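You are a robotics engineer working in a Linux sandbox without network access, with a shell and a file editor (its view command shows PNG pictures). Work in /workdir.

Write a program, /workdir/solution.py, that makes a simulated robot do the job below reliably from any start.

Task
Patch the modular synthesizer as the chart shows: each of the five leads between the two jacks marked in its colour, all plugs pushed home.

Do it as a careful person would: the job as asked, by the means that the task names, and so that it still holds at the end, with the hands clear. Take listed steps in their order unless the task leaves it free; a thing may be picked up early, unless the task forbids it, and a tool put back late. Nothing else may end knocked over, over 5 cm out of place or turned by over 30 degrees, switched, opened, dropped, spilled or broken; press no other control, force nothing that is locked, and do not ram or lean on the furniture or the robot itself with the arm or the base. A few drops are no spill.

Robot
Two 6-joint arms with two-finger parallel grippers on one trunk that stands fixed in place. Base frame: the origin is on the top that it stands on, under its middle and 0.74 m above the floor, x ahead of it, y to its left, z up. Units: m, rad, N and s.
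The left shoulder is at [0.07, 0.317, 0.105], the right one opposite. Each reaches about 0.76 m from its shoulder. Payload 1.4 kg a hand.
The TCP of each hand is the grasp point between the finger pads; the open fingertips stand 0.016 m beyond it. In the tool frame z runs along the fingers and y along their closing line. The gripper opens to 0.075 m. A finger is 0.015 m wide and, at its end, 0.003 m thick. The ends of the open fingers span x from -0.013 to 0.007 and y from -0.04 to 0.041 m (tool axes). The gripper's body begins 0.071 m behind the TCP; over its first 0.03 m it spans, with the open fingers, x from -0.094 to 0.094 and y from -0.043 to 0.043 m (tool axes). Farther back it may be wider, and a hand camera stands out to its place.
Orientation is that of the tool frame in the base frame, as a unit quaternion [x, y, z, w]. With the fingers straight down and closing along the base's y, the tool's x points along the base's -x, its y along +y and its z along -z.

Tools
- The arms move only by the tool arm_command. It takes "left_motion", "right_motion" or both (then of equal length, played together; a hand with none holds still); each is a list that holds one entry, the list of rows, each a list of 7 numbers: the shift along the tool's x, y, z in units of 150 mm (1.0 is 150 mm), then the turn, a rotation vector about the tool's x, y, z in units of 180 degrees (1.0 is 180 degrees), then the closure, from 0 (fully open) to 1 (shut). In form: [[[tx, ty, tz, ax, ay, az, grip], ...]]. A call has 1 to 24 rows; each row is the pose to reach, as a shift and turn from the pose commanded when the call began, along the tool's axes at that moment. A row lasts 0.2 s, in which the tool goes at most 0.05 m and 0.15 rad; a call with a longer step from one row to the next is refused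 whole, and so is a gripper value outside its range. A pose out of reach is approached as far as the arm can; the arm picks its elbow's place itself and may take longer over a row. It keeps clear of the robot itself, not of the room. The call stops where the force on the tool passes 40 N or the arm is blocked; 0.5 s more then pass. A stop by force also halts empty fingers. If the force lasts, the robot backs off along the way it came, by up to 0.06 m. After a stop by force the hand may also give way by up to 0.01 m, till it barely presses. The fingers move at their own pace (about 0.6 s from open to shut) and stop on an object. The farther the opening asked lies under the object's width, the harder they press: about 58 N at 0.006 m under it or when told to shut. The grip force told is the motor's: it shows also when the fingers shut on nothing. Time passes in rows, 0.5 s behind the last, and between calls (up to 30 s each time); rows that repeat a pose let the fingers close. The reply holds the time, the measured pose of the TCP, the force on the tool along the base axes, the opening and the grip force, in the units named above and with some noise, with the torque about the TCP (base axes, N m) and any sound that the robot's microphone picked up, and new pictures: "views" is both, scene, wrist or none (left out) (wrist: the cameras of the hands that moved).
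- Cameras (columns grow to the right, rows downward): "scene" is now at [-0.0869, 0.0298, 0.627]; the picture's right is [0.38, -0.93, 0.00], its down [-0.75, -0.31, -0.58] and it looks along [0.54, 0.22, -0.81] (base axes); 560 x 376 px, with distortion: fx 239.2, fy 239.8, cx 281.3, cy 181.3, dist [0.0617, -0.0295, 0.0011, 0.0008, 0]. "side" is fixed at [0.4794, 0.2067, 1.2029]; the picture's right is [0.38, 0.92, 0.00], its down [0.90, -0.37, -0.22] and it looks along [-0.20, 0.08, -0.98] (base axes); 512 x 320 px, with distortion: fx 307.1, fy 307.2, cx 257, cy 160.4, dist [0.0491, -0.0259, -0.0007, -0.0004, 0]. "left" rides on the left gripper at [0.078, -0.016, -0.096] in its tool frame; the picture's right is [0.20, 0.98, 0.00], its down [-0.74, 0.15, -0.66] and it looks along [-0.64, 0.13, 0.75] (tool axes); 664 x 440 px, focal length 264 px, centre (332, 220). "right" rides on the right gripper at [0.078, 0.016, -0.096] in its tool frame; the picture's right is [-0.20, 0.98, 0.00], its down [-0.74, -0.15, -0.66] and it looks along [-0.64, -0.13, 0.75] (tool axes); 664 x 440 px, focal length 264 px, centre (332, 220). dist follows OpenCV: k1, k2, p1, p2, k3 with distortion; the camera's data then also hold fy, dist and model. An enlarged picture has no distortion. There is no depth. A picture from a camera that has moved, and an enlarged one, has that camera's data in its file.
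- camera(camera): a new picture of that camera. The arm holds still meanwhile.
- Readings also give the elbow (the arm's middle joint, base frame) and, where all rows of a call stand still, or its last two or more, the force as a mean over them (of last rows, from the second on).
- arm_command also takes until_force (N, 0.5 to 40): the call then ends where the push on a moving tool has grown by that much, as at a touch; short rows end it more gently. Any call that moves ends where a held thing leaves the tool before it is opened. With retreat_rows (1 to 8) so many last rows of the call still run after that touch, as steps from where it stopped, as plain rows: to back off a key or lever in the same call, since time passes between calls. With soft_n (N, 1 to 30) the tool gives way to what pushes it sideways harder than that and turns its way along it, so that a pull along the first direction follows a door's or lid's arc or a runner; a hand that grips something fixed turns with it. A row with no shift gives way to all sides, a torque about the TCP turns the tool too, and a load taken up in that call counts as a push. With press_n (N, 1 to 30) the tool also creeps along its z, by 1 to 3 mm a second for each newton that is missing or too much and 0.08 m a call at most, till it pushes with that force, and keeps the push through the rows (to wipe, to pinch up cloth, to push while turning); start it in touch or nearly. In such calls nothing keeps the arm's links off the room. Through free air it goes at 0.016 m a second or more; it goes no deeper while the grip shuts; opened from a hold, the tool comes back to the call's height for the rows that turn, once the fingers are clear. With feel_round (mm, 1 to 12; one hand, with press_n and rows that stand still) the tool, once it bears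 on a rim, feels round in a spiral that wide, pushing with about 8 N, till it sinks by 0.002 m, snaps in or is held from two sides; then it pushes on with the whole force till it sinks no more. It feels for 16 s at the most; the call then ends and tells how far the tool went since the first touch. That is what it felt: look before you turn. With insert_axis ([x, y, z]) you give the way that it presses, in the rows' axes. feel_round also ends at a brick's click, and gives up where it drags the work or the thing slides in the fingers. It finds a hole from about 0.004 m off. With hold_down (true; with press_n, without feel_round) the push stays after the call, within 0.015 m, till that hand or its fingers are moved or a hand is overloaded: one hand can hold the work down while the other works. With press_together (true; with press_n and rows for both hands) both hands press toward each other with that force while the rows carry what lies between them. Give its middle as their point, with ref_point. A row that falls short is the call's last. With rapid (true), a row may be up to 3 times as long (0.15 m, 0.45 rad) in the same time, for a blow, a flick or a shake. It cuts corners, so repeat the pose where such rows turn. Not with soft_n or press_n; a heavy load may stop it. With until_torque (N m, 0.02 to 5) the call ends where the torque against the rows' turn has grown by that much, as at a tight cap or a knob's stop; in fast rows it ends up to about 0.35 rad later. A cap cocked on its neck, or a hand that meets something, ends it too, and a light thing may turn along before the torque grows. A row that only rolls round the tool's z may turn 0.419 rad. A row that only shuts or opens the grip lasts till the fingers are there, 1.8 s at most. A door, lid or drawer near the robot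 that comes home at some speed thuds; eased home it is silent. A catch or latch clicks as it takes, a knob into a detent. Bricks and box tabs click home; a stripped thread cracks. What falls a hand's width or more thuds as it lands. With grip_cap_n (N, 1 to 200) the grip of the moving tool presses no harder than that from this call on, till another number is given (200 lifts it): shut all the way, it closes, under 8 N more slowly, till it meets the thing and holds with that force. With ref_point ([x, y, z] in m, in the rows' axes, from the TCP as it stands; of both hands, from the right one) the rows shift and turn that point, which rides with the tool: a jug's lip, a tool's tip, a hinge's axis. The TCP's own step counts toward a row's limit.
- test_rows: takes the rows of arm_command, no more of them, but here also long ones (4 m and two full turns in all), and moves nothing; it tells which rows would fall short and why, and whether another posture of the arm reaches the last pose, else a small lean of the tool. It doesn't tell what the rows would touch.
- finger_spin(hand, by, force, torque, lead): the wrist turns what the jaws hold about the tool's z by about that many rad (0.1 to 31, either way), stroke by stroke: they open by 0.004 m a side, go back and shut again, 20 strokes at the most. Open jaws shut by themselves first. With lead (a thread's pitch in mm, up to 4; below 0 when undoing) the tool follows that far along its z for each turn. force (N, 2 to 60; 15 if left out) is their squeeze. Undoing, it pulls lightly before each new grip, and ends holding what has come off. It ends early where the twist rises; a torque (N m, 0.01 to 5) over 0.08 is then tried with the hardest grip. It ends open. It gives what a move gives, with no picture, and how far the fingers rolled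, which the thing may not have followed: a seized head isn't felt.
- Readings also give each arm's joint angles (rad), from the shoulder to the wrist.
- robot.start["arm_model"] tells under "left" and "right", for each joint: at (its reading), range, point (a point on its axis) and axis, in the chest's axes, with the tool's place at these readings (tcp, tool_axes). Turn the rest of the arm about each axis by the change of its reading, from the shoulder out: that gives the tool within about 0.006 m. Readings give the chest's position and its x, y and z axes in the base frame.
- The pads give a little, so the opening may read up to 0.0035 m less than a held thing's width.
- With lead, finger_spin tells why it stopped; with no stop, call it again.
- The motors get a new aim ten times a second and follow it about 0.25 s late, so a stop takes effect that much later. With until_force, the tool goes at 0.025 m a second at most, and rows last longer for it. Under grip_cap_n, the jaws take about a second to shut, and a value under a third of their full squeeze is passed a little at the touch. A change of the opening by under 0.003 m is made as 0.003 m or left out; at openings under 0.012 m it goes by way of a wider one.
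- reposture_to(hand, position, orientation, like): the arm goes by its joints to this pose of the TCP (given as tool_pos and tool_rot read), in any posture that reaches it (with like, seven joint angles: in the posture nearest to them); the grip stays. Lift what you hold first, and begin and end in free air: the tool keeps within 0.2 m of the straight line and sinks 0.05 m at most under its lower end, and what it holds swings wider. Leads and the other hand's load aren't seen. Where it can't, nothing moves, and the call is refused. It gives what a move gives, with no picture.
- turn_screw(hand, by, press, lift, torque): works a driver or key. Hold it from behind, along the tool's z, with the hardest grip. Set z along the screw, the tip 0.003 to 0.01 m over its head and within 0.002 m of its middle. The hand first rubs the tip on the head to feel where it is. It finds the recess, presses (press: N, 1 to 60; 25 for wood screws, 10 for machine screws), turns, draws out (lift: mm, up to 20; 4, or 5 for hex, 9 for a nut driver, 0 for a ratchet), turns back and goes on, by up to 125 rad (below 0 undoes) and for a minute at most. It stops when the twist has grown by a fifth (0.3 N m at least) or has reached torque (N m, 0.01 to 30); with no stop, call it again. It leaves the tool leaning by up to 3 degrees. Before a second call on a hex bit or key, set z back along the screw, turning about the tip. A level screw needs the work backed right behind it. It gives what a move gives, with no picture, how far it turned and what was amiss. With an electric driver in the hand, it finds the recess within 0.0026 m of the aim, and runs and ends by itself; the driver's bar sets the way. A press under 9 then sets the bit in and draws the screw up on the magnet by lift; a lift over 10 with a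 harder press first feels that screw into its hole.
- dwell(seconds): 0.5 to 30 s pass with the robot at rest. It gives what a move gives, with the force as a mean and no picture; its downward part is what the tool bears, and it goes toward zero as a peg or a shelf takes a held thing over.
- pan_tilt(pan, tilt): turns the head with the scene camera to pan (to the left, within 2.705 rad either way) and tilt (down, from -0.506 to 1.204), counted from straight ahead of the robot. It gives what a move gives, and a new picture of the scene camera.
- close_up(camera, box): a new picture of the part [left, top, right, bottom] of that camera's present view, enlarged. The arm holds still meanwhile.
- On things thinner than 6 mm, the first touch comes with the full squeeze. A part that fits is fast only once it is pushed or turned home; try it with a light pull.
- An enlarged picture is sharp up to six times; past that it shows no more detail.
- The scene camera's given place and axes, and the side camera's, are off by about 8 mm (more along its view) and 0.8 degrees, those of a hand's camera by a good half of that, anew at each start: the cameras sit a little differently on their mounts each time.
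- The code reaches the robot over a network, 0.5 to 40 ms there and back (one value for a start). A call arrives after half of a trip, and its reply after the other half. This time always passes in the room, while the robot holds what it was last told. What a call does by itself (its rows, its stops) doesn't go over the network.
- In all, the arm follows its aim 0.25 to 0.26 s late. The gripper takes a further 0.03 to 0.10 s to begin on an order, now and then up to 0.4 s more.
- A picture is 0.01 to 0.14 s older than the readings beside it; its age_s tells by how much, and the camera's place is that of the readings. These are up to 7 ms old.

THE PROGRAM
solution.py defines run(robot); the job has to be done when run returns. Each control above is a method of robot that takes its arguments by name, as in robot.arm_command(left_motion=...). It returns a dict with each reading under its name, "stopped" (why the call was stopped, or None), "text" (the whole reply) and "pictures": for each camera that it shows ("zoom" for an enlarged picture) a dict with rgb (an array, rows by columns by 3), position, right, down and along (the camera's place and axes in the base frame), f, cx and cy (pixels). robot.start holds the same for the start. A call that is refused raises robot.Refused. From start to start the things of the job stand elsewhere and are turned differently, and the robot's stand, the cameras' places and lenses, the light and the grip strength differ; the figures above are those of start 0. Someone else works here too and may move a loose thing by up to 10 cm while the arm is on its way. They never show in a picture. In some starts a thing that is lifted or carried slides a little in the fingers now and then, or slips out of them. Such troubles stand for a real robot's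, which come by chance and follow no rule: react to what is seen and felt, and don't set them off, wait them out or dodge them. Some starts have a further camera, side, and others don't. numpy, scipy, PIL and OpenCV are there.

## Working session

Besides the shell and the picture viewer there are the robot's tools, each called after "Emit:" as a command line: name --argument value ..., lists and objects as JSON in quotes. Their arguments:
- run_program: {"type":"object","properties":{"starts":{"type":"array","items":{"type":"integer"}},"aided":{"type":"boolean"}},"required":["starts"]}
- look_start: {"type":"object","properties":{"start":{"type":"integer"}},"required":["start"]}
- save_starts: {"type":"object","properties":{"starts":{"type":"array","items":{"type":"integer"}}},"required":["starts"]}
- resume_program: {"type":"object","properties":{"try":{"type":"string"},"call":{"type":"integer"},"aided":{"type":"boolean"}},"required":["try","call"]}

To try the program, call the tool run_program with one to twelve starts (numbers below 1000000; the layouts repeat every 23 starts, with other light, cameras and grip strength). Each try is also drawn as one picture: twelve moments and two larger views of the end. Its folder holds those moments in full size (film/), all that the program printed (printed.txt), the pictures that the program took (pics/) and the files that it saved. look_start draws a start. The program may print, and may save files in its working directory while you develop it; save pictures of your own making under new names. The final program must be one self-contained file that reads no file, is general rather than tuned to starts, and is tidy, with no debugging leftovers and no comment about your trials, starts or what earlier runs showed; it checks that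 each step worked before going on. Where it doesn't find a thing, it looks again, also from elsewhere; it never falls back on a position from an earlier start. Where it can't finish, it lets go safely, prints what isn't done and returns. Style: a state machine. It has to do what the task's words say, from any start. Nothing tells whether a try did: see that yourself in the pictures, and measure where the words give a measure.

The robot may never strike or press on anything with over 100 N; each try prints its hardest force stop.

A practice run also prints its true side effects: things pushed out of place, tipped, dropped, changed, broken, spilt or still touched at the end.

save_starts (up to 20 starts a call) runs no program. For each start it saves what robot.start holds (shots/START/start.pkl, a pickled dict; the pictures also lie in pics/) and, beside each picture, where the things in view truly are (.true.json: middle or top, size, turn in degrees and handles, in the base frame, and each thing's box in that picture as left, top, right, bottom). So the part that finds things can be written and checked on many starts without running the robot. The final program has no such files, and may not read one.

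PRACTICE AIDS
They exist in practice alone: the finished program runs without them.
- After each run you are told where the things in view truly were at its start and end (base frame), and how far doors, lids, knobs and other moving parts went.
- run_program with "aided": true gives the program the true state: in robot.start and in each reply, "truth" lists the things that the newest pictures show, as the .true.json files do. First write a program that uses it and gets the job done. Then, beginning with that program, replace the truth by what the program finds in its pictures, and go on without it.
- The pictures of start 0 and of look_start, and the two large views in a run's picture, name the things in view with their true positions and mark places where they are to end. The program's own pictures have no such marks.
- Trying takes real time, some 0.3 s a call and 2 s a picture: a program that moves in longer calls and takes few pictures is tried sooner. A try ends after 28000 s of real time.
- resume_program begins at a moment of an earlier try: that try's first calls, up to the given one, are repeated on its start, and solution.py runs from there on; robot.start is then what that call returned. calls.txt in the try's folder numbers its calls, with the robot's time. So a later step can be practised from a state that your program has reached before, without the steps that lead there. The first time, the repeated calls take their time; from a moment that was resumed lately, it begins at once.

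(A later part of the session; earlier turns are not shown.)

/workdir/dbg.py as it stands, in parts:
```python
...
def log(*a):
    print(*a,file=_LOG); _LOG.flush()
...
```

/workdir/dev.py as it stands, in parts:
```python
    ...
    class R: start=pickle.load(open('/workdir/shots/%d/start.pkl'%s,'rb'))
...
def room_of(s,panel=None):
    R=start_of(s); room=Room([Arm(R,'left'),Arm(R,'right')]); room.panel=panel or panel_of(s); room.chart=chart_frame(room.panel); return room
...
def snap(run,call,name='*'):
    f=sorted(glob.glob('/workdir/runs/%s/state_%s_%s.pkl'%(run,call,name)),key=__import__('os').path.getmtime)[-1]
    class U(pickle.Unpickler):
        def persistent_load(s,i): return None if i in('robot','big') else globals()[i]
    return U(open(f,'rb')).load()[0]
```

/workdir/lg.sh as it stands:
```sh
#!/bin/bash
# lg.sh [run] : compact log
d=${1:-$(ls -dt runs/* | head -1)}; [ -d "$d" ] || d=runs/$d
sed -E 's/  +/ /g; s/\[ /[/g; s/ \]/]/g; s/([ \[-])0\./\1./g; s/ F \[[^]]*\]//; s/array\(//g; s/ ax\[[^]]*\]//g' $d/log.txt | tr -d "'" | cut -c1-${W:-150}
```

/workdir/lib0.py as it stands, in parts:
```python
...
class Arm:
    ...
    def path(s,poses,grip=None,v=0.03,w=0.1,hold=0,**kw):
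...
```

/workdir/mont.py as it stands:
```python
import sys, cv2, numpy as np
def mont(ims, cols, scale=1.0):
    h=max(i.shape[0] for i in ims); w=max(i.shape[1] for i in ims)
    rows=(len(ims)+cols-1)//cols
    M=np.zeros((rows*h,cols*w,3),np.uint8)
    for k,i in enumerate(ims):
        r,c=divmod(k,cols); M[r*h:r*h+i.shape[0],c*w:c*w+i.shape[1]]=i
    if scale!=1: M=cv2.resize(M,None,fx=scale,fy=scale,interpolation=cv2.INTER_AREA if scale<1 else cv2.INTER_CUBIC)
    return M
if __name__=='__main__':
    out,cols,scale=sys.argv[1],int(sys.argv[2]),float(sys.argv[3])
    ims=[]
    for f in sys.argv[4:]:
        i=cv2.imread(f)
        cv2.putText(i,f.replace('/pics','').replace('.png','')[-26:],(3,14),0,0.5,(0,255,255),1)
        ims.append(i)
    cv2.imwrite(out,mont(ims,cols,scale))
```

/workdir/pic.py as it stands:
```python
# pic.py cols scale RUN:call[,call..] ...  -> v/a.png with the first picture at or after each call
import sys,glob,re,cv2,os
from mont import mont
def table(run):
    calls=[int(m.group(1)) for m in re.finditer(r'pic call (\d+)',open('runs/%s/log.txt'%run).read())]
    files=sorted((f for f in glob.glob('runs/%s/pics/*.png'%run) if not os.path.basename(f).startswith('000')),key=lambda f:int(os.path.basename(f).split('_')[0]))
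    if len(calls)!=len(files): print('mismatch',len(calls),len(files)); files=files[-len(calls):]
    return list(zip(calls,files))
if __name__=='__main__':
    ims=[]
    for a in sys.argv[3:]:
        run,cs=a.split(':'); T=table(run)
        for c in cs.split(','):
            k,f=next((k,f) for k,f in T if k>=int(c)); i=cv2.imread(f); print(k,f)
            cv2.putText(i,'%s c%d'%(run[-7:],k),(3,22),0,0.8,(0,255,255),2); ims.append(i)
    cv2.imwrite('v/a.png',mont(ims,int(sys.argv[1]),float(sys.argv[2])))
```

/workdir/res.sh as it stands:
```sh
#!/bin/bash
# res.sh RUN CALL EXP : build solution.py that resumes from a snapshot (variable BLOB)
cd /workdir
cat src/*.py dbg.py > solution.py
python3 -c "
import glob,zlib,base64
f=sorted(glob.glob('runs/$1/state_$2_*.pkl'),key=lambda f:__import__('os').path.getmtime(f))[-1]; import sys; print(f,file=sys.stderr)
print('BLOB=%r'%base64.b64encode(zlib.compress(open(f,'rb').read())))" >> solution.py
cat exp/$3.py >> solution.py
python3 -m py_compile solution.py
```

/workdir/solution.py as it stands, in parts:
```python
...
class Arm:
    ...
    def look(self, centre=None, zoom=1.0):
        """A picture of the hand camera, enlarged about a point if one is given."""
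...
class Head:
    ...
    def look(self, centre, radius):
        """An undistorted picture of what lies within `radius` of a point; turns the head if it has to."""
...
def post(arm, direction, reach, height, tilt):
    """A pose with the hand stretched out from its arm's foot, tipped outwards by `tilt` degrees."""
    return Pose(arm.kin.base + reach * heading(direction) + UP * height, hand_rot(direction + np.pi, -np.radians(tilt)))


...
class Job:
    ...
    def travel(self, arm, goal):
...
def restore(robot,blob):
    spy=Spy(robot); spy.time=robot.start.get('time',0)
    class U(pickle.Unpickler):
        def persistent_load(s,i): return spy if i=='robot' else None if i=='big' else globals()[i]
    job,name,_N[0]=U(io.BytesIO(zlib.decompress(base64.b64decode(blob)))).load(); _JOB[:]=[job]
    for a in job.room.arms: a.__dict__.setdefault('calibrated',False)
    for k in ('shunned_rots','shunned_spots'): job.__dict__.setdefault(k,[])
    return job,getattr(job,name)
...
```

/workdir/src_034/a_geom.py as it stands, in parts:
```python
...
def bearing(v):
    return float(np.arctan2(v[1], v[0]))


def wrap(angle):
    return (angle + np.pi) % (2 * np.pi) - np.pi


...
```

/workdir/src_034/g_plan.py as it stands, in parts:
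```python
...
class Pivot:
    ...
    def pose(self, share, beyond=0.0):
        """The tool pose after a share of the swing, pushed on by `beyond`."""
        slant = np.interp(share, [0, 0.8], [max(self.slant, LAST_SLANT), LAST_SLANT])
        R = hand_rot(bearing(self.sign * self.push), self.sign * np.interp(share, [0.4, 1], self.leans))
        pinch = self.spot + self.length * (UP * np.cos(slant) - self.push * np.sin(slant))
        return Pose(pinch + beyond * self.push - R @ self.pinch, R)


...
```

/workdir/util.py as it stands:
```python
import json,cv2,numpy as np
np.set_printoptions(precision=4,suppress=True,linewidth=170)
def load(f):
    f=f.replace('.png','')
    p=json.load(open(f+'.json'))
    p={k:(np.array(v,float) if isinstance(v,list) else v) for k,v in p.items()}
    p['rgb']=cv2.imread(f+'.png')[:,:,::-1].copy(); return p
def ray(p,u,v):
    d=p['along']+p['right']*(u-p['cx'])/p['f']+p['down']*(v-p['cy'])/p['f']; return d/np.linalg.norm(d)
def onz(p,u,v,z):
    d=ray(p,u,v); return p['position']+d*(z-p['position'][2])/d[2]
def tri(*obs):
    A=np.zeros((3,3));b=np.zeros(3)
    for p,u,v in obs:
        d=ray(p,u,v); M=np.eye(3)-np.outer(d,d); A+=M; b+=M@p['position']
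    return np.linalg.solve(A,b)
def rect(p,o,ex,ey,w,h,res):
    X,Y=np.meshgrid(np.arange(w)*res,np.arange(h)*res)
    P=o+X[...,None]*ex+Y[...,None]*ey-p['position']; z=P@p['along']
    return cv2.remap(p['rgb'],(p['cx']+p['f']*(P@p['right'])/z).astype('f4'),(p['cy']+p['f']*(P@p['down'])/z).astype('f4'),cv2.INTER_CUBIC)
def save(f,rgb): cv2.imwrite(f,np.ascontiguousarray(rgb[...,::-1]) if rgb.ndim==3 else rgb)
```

```bash
cd /workdir; ls runs/034_start23/state_* | sed 's/.*state_//' | sort -n | tail -3; ls runs/034_start24/state_* | sed 's/.*state_//' | sort -n | tail -3; python3 - <<'E'
exec(open('dev.py').read())
r=room_of(23); k=r.arms[0].kin; print(k.base,k.range,k.shoulder)
E
cat > exp/rest.py <<'E'
def run(robot):
    job,state=restore(robot,BLOB); L,R=job.left,job.right
    def pics():
        job.head.look([0.10,0.30,0.05],0.14)
        R.look([0.10,0.30,0.05],3.0)
    job.travel(R,post(R,1.15,0.33,0.2,60)); pics()
    job.travel(L,post(L,DIRECTION,0.25,0.3,40)); pics()
E
./res.sh 034_start23 1222 rest; echo "DIRECTION=2.9" >> solution.py
```

```text
1206_inspect.pkl
1220_choose_lead.pkl
1220_finish.pkl
992_inspect.pkl
1002_choose_lead.pkl
1002_finish.pkl
[0.0599 0.3001 0.    ] [[-2.5831  3.0194]
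 [-1.5359  2.0595]
 [ 0.0349  3.0543]
 [-1.5359  1.5359]
 [ 0.0349  3.1067]
 [-2.0595  2.0595]] [0.02   0.1053]Traceback (most recent call last):
  File "<string>", line 3, in <module>
    f=sorted(glob.glob('runs/034_start23/state_1222_*.pkl'),key=lambda f:__import__('os').path.getmtime(f))[-1]; import sys; print(f,file=sys.stderr)
      ~~~~~~~~~~~~~~~~~~~~~~~~~~~~~~~~~~~~~~~~~~~~~~~~~~~~~~~~~~~~~~~~~~~~~~~~~~~~~~~~~~~~~~~~~~~~~~~~~~~~~^^^^
IndexError: list index out of range
```

```bash
cd /workdir; ./res.sh 034_start23 1220 rest; echo "DIRECTION=2.9" >> solution.py
```

```text
runs/034_start23/state_1220_finish.pkl
```

Emit:
resume_program --try "034_start23" --call 1220 --aided true

```text
start 23: the program crashed; ended at 1176 s after 11 calls; force stops 0; side effects: ms purple lead is still touched; picture: runs/035_start23/film.png
truly, at the start (base frame, m): red patch lead middle [0.25, 0.752, 0.003]; red patch plug middle [0.289, 0.633, 0.007], turned -169.0 degrees; red patch plug middle [0.249, 0.627, 0.007], turned -169.0 degrees; yellow patch lead middle [0.272, -0.258, 0.003]; yellow patch plug middle [0.257, -0.134, 0.007], turned 0.0 degrees; yellow patch plug middle [0.297, -0.136, 0.007], turned -1.0 degrees; green patch lead middle [0.371, 0.716, 0.003]; green patch plug middle [0.412, 0.597, 0.007], turned -168.0 degrees; green patch plug middle [0.373, 0.591, 0.007], turned -168.0 degrees; blue patch lead middle [0.383, -0.141, 0.003]; blue patch plug middle [0.339, -0.024, 0.007], turned 14.0 degrees; blue patch plug middle [0.378, -0.016, 0.007], turned 15.0 degrees; purple patch lead middle [0.5, -0.245, 0.003]; purple patch plug middle [0.421, -0.148, 0.007], turned -152.0 degrees; purple patch plug middle [0.455, -0.129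, 0.007], turned 29.0 degrees; modular synthesizer middle [0.23, 0.317, 0.04], turned -92.0 degrees
truly, at the end (base frame, m): red patch lead middle [0.176, 0.398, 0.131]; red patch plug middle [0.164, 0.443, 0.074], turned 1.0 degrees; red patch plug middle [0.25, 0.378, 0.074], turned 90.0 degrees; yellow patch lead middle [0.221, 0.386, 0.119]; yellow patch plug middle [0.162, 0.381, 0.074], turned 159.0 degrees; yellow patch plug middle [0.204, 0.318, 0.074], turned -50.0 degrees; green patch lead middle [0.258, 0.26, 0.114]; green patch plug middle [0.206, 0.38, 0.074], turned 60.0 degrees; green patch plug middle [0.243, 0.192, 0.074], turned 110.0 degrees; blue patch lead middle [0.245, 0.181, 0.17]; blue patch plug middle [0.199, 0.194, 0.074], turned -117.0 degrees; blue patch plug middle [0.245, 0.254, 0.074], turned -86.0 degrees; purple patch lead middle [0.134, 0.325, 0.086]; purple patch plug middle [0.16, 0.319, 0.074], turned -125.0 degrees; purple patch plug middle [0.157, 0.258, 0.074], turned 53.0 degrees; modular synthesizer middle [0.23, 0.317, 0.04], turned -92.0 degrees
Traceback (most recent call last):
  File "solution.py", line 2310, in run
    job.travel(L,post(L,DIRECTION,0.25,0.3,40)); pics()
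    ~~~~~~~~~~^^^^^^^^^^^^^^^^^^^^^^^^^^^^^^^^^
  File "solution.py", line 1595, in travel
    raise Hitch("the arm did not get there")
<run_path>.Hitch: the arm did not get there
```

```bash
cd /workdir; ./lg.sh 035_start23 | tail -9; python3 - <<'E'
import cv2,glob,os
from mont import mont
fs=sorted(glob.glob('runs/035_start23/pics/*.png'),key=lambda f:int(os.path.basename(f).split('_')[0])); print(fs)
cv2.imwrite('v/a.png',mont([cv2.imread(f) for f in fs[-2:]],2,1.2))
E
```

```text
 pic call 1224 close_up scene (r, [.164, .443, .074], 0) (r, [.25, .378, .074], 0)
 pic call 1225 close_up right (r, [.164, .443, .074], 0) (r, [.25, .378, .074], 0)
 route 25 gap -.050 top .30
 l T t1170.0 p [-.01 .631 .28] z [-.11 .5 -.86] f-77 err [1.3 -.7 -.7] o .0265 .1
 l T t1172.1 p [-.141 .522 .296] z [-.39 .43 -.82] f-47 err [-.9 1.6 1.1] o .0265 .0
 settle
 l T t1174.3 p [-.173 .447 .3] z [-.52 .32 -.79] f-32 err [.2 .2 .] o .0265 .1
 settle
 l T t1175.8 p [-.173 .446 .3] z [-.52 .32 -.79] f-31 err [. .3 .] o .0265 .0
['runs/035_start23/pics/1283_zoom.png', 'runs/035_start23/pics/1287_zoom.png', 'runs/035_start23/pics/1288_zoom.png']
```

View /workdir/v/a.png

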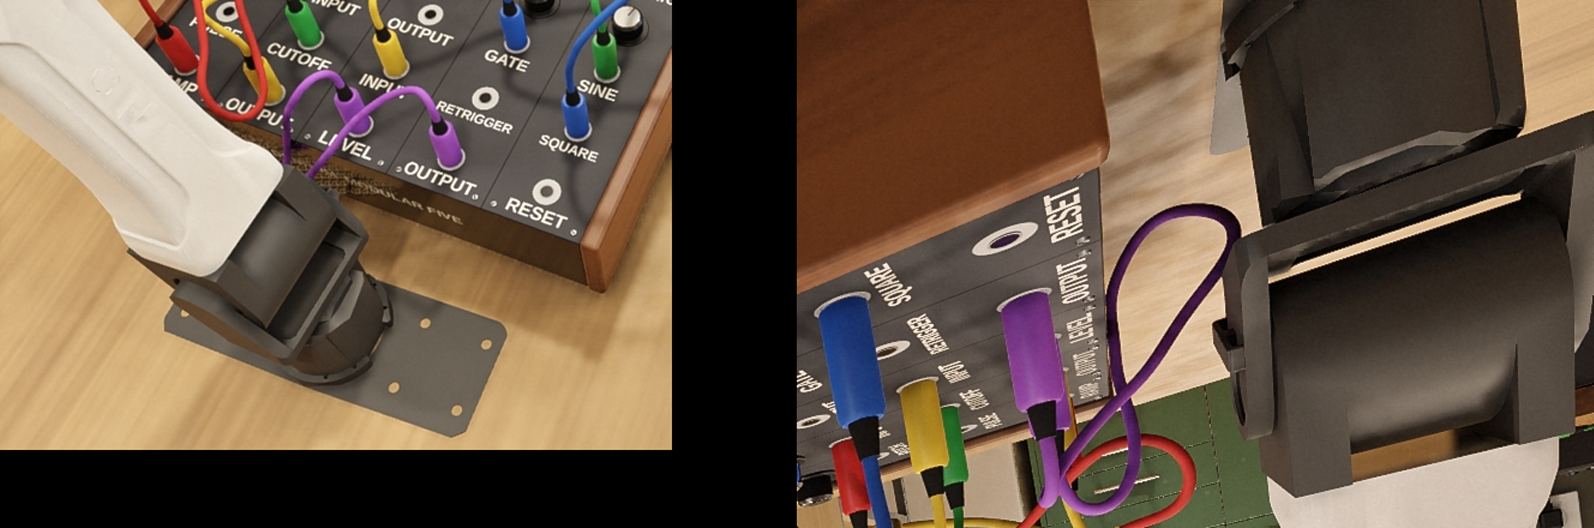

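```bash
cd /workdir; cat > exp/rest.py <<'E'
def run(robot):
    job,state=restore(robot,BLOB); L,R=job.left,job.right
    job.travel(R,post(R,1.15,0.30,0.12,75)); R.look([0.10,0.32,0.04],4.0)
    job.travel(L,post(L,0.3,0.27,0.3,35))
    R.look([0.10,0.32,0.04],4.0); L.look()
E
./res.sh 034_start23 1220 rest
```

```text
runs/034_start23/state_1220_finish.pkl
```

Emit:
resume_program --try "034_start23" --call 1220

```text
start 23: the program ran to its end; ended at 1182 s after 22 calls; force stops 0; side effects: ms purple lead is still touched; picture: runs/036_start23/film.png
truly, at the start (base frame, m): red patch lead middle [0.25, 0.752, 0.003]; red patch plug middle [0.289, 0.633, 0.007], turned -169.0 degrees; red patch plug middle [0.249, 0.627, 0.007], turned -169.0 degrees; yellow patch lead middle [0.272, -0.258, 0.003]; yellow patch plug middle [0.257, -0.134, 0.007], turned 0.0 degrees; yellow patch plug middle [0.297, -0.136, 0.007], turned -1.0 degrees; green patch lead middle [0.371, 0.716, 0.003]; green patch plug middle [0.412, 0.597, 0.007], turned -168.0 degrees; green patch plug middle [0.373, 0.591, 0.007], turned -168.0 degrees; blue patch lead middle [0.383, -0.141, 0.003]; blue patch plug middle [0.339, -0.024, 0.007], turned 14.0 degrees; blue patch plug middle [0.378, -0.016, 0.007], turned 15.0 degrees; purple patch lead middle [0.5, -0.245, 0.003]; purple patch plug middle [0.421, -0.148, 0.007], turned -152.0 degrees; purple patch plug middle [0.455, -0.129, 0.007], turned 29.0 degrees; modular synthesizer middle [0.23, 0.317, 0.04], turned -92.0 degrees
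truly, at the end (base frame, m): red patch lead middle [0.176, 0.398, 0.131]; red patch plug middle [0.164, 0.443, 0.074], turned 1.0 degrees; red patch plug middle [0.25, 0.378, 0.074], turned 90.0 degrees; yellow patch lead middle [0.221, 0.386, 0.119]; yellow patch plug middle [0.162, 0.381, 0.074], turned 159.0 degrees; yellow patch plug middle [0.204, 0.318, 0.074], turned -50.0 degrees; green patch lead middle [0.258, 0.26, 0.114]; green patch plug middle [0.206, 0.38, 0.074], turned 59.0 degrees; green patch plug middle [0.243, 0.192, 0.074], turned 110.0 degrees; blue patch lead middle [0.245, 0.181, 0.17]; blue patch plug middle [0.199, 0.194, 0.074], turned -117.0 degrees; blue patch plug middle [0.245, 0.254, 0.074], turned -86.0 degrees; purple patch lead middle [0.134, 0.325, 0.086]; purple patch plug middle [0.16, 0.319, 0.074], turned -125.0 degrees; purple patch plug middle [0.157, 0.258, 0.074], turned 53.0 degrees; patch chart middle [0.43, 0.297, 0.144], turned -89.0 degrees
```

```bash
cd /workdir; python3 - <<'E'
import cv2,glob,os
from mont import mont
fs=sorted(glob.glob('runs/036_start23/pics/*.png'),key=lambda f:int(os.path.basename(f).split('_')[0])); print(fs)
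cv2.imwrite('v/a.png',mont([cv2.imread(f) for f in fs[-2:]],2,1.1))
E
```

```text
['runs/036_start23/pics/1284_zoom.png', 'runs/036_start23/pics/1289_zoom.png', 'runs/036_start23/pics/1305_zoom.png', 'runs/036_start23/pics/1306_left.png']
```

View /workdir/v/a.png

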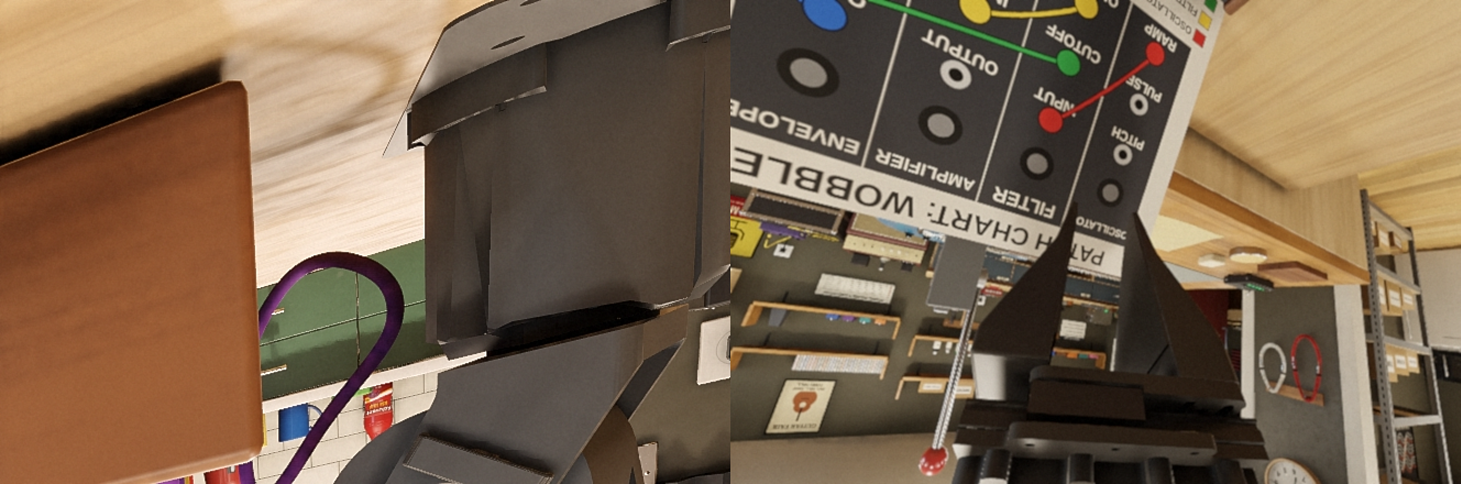

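```bash
cd /workdir; cat > t38.py <<'E'
import re,glob,sys,cv2,numpy as np
from pic import table
from mont import mont
col=sys.argv[1]; ims=[]
for d in sys.argv[2:]:
    run=d.split('/')[-1]
    L=open(d+'/log.txt').read().split('\n== ')
    ws=[k for k,b in enumerate(L) if b.startswith('withdraw '+col)]
    if len(ws)<2: continue
    k=ws[1]; call=int(L[k].split()[3])
    st=[b for b in L[:k] if 'stance' in b][-1]; pv=[b for b in L[:k] if '  pivot' in b][-1]
    print(run[4:],re.findall(r'stance (.*)',st)[0],re.findall(r"pivot \(array\(\[(.*?)\]\), 'push', (-?\d+).*?strain (\S+ w-?\d+)",pv)[0])
    c,f=next((c,f) for c,f in table(run) if c>call and f.endswith('zoom.png')); i=cv2.imread(f)[60:330,60:480].copy()
    cv2.putText(i,'%s c%d'%(run[9:],c),(3,22),0,0.8,(0,255,255),2); ims.append(i)
cv2.imwrite('v/a.png',mont(ims,4,1.0))
E
python3 t38.py purple runs/033_* runs/034_start2[34569] runs/034_start3*
```

```text
start10 (2, 2) r0.114 pitch1 0.53 91 ('0.147, 0.099, 0.033', '4', '0.000 w146')
start13 (2, 2) r0.129 pitch4 0.53 110 ('0.155, 0.137, 0.033', '-5', '0.000 w145')
start14 (2, 2) r0.097 pitch0 0.48 -164 ('0.281, 0.103, 0.036', '61', '0.000 w126')
start19 (2, 2) r0.135 pitch3 0.35 69 ('0.141, 0.093, 0.034', '-3', '0.000 w140')
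start4 (2, 2) r0.120 pitch0 0.49 82 ('0.154, 0.091, 0.034', '6', '0.000 w145')
start8 (2, 2) r0.116 pitch1 0.74 115 ('0.149, 0.179, 0.033', '5', '0.000 w137')
start23 (2, 2) r0.094 pitch-1 0.58 -133 ('0.284, 0.135, 0.037', '65', '0.000 w120')
start24 (2, 2) r0.102 pitch0 0.46 -127 ('0.295, 0.097, 0.036', '66', '0.000 w136')
start25 (2, 2) r0.137 pitch4 0.43 75 ('0.138, 0.086, 0.034', '-2', '0.000 w152')
start26 (2, 2) r0.147 pitch7 0.39 61 ('0.15 , 0.079, 0.033', '0', '0.000 w151')
start29 (2, 2) r0.094 pitch0 1.82 -170 ('0.139, 0.144, 0.039', '2', '0.000 w136')
start30 (2, 2) r0.129 pitch4 0.43 75 ('0.128, 0.076, 0.042', '-7', '0.000 w144')
start32 (2, 2) r0.102 pitch1 0.89 -163 ('0.147, 0.177, 0.037', '12', '0.000 w162')
```

View /workdir/v/a.png

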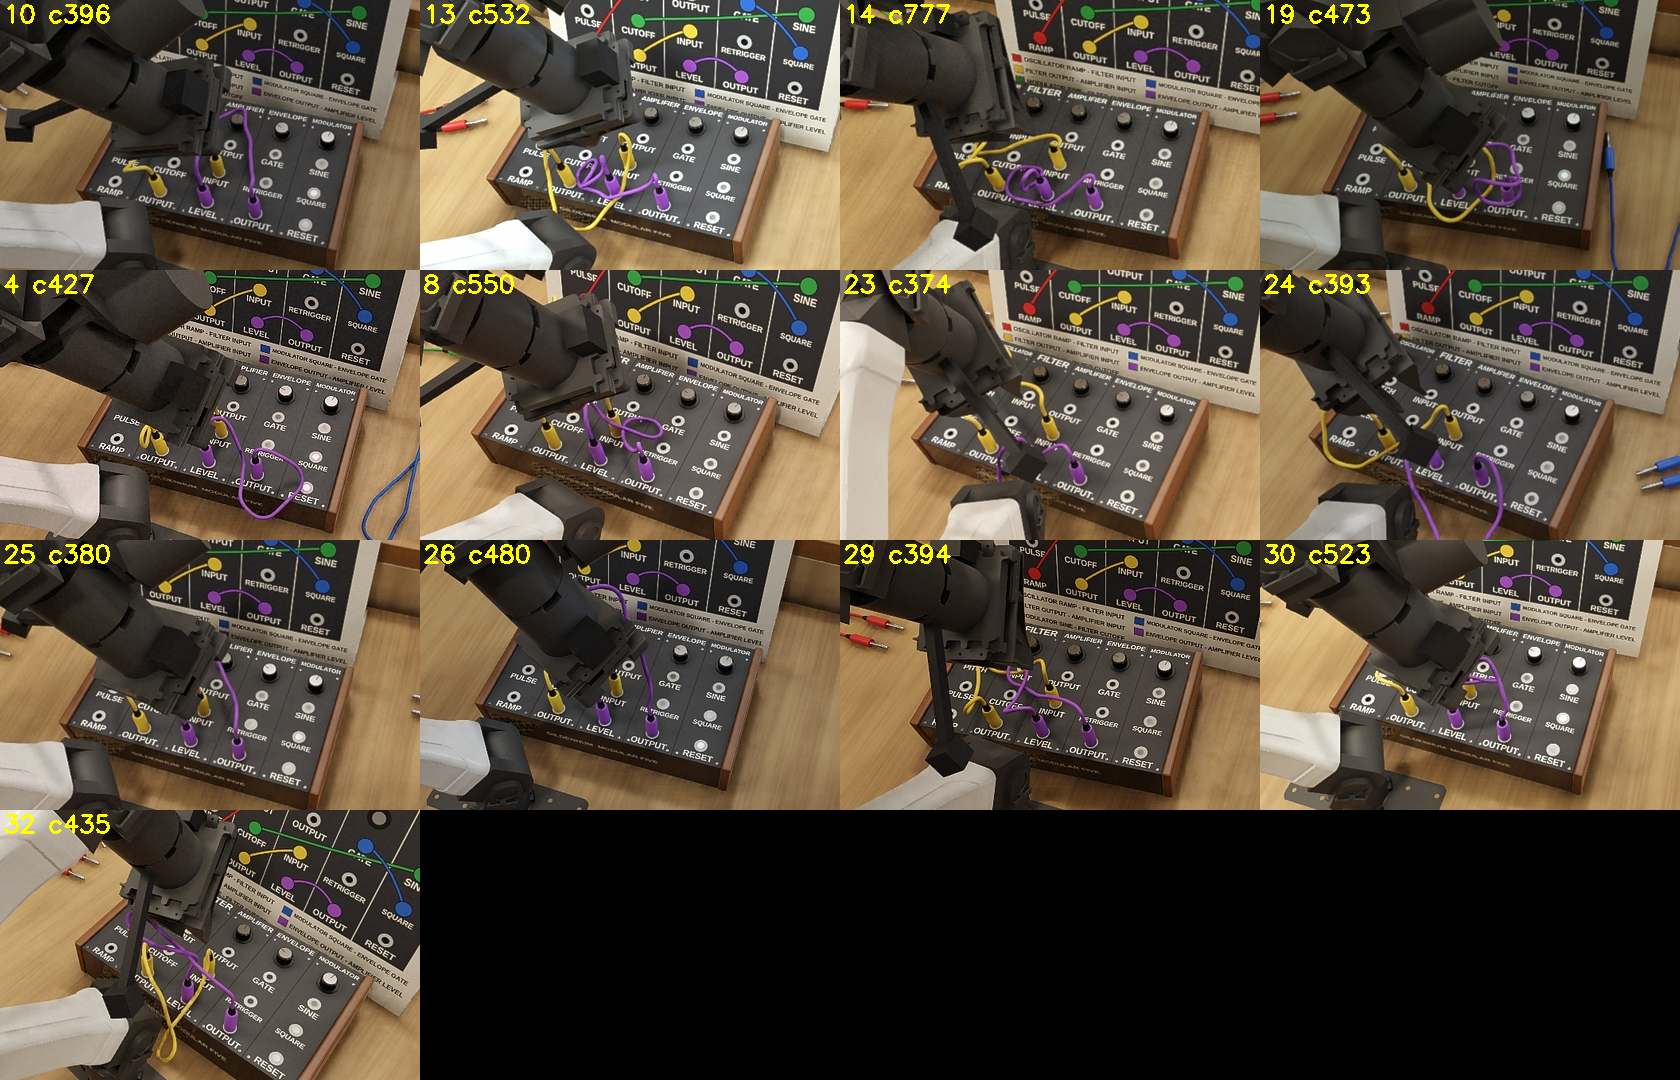

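```bash
cd /workdir; cat > t39.py <<'E'
exec(open('dev.py').read())
import re
for col in ('yellow','purple','red'):
  print(col)
  for d in sys.argv[1:]:
    run=d.split('/')[-1]
    L=open(d+'/log.txt').read().split('\n== ')
    ws=[k for k,b in enumerate(L) if b.startswith('withdraw '+col)]
    if len(ws)<2: continue
    b=[b for b in L[:ws[1]] if b.startswith('take_aim '+col)][-1]; j=snap(run,int(b.split()[3]),'take_aim')
    c=j.cord; to=bearing(c.end-c.pose.p); f=bearing(c.pose.R[:,0])
    print('  ',run[9:],j.jack,'to %d facing %d w %d exit %d bulk %d'%tuple(np.degrees([to,f,c.winding,wrap(to+c.winding),wrap(to+c.winding/2)])))
E
python3 t39.py runs/033_* runs/034_start2[34569] runs/034_start3* | paste - - | column -t -s$'\t'; python3 t38.py yellow runs/033_* runs/034_start2[34569] runs/034_start3* >/dev/null
```

```text
bash: column: command not found
```

View /workdir/v/a.png

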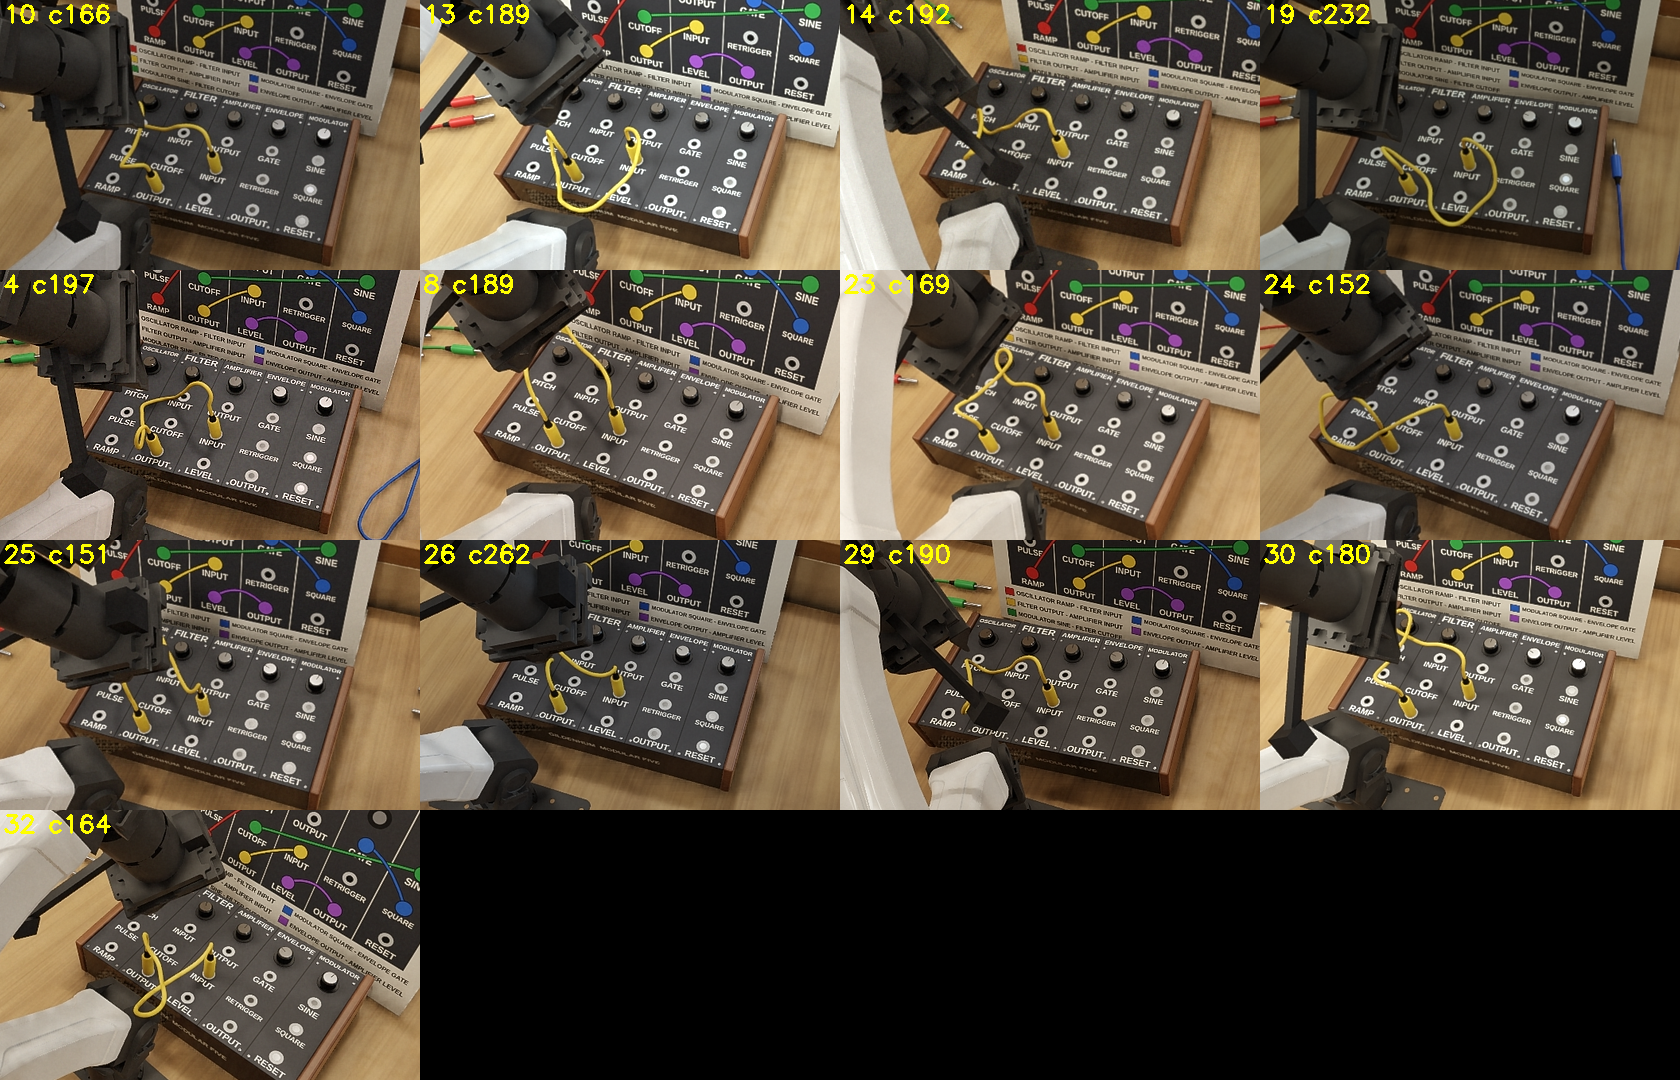

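```bash
cd /workdir; python3 t39.py runs/033_* runs/034_start2[34569] runs/034_start3* | sed 's/start//; s/facing/f/; s/  */ /g' | paste - - -
```

```text
yellow	 10 (1, 2) to -46 f -160 w 250 exit -155 bulk 78	 13 (1, 2) to -61 f 138 w 196 exit 135 bulk 36
 14 (1, 2) to -54 f -128 w 282 exit -132 bulk 86	 19 (1, 2) to -54 f -169 w 248 exit -166 bulk 69	 4 (1, 2) to -43 f -158 w -117 exit -161 bulk -102
 8 (1, 2) to -59 f 139 w 194 exit 135 bulk 38	 23 (1, 2) to -60 f 160 w 217 exit 156 bulk 48	 24 (1, 2) to -62 f 141 w 210 exit 148 bulk 42
 25 (1, 2) to -56 f 105 w 158 exit 102 bulk 22	 26 (1, 2) to -54 f 105 w 163 exit 109 bulk 27	 29 (1, 2) to -49 f -126 w 278 exit -130 bulk 89
 30 (1, 2) to -52 f -175 w 240 exit -171 bulk 67	 32 (1, 2) to -52 f 136 w 182 exit 130 bulk 38	purple
 10 (2, 2) to -85 f 90 w 179 exit 93 bulk 4	 13 (2, 2) to -98 f 109 w 209 exit 111 bulk 6	 14 (2, 2) to -94 f -163 w -65 exit -159 bulk -126
 19 (2, 2) to -81 f 68 w 137 exit 56 bulk -12	 4 (2, 2) to -83 f 81 w 168 exit 85 bulk 1	 8 (2, 2) to -97 f 114 w 202 exit 104 bulk 3
 23 (2, 2) to -98 f -132 w -37 exit -135 bulk -117	 24 (2, 2) to -98 f -125 w -15 exit -113 bulk -106	 25 (2, 2) to -91 f 74 w 170 exit 78 bulk -6
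 26 (2, 2) to -88 f 60 w 151 exit 63 bulk -12	 29 (2, 2) to -85 f -169 w -88 exit -173 bulk -129	 30 (2, 2) to -89 f 74 w 166 exit 77 bulk -5
 32 (2, 2) to -90 f -162 w 289 exit -160 bulk 54	red	 10 (0, 2) to -33 f -111 w -75 exit -109 bulk -71
 13 (0, 2) to -41 f -61 w -20 exit -61 bulk -51	 14 (0, 2) to -38 f -72 w -38 exit -76 bulk -57	 19 (0, 2) to -32 f -128 w -92 exit -125 bulk -79
 4 (0, 2) to -33 f -120 w -91 exit -124 bulk -79	 8 (0, 2) to -38 f -38 w 5 exit -32 bulk -35	 23 (0, 2) to -41 f -29 w 4 exit -37 bulk -39
 24 (0, 2) to -41 f -61 w -25 exit -67 bulk -54	 25 (0, 2) to -40 f -137 w -92 exit -133 bulk -86	 26 (0, 2) to -37 f -110 w -78 exit -116 bulk -77
 29 (0, 2) to -34 f -75 w -44 exit -78 bulk -56	 30 (0, 2) to -36 f -137 w -96 exit -133 bulk -84	 32 (0, 2) to -34 f -69 w -41 exit -75 bulk -55
```

```bash
cd /workdir && ls && wc -l src/*.py
```

```text
__pycache__
build.sh
dbg.py
dev.py
ed.py
exp
kin.py
lg.sh
lib0.py
mont.py
pic.py
pics
piv.py
prs.py
res.sh
runs
s2.sh
seg.sh
shots
solution.py
src
src_021
src_027
src_030
src_032
src_033
src_034
src_old
st.sh
start0
t1.py
t10.py
t11.py
t12.py
t13.py
t14.py
t15.py
t16.py
t17.py
t18.py
t19.py
t2.py
t20.py
t21.py
t22.py
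t23.py
t24.py
t25.py
t26.py
t27.py
t28.py
t29.py
t3.py
t30.py
t31.py
t32.py
t33.py
t34.py
t35.py
t36.py
t37.py
t38.py
t39.py
t4.py
t5.py
t6.py
t7.py
t8.py
t9.py
tl.sh
util.py
v
   126 src/a_geom.py
    63 src/b_panel.py
   411 src/c_plug.py
    95 src/cc_find.py
    41 src/d_chart.py
   252 src/e_arm.py
   212 src/f_room.py
   304 src/g_plan.py
   705 src/h_job.py
  2209 total
```

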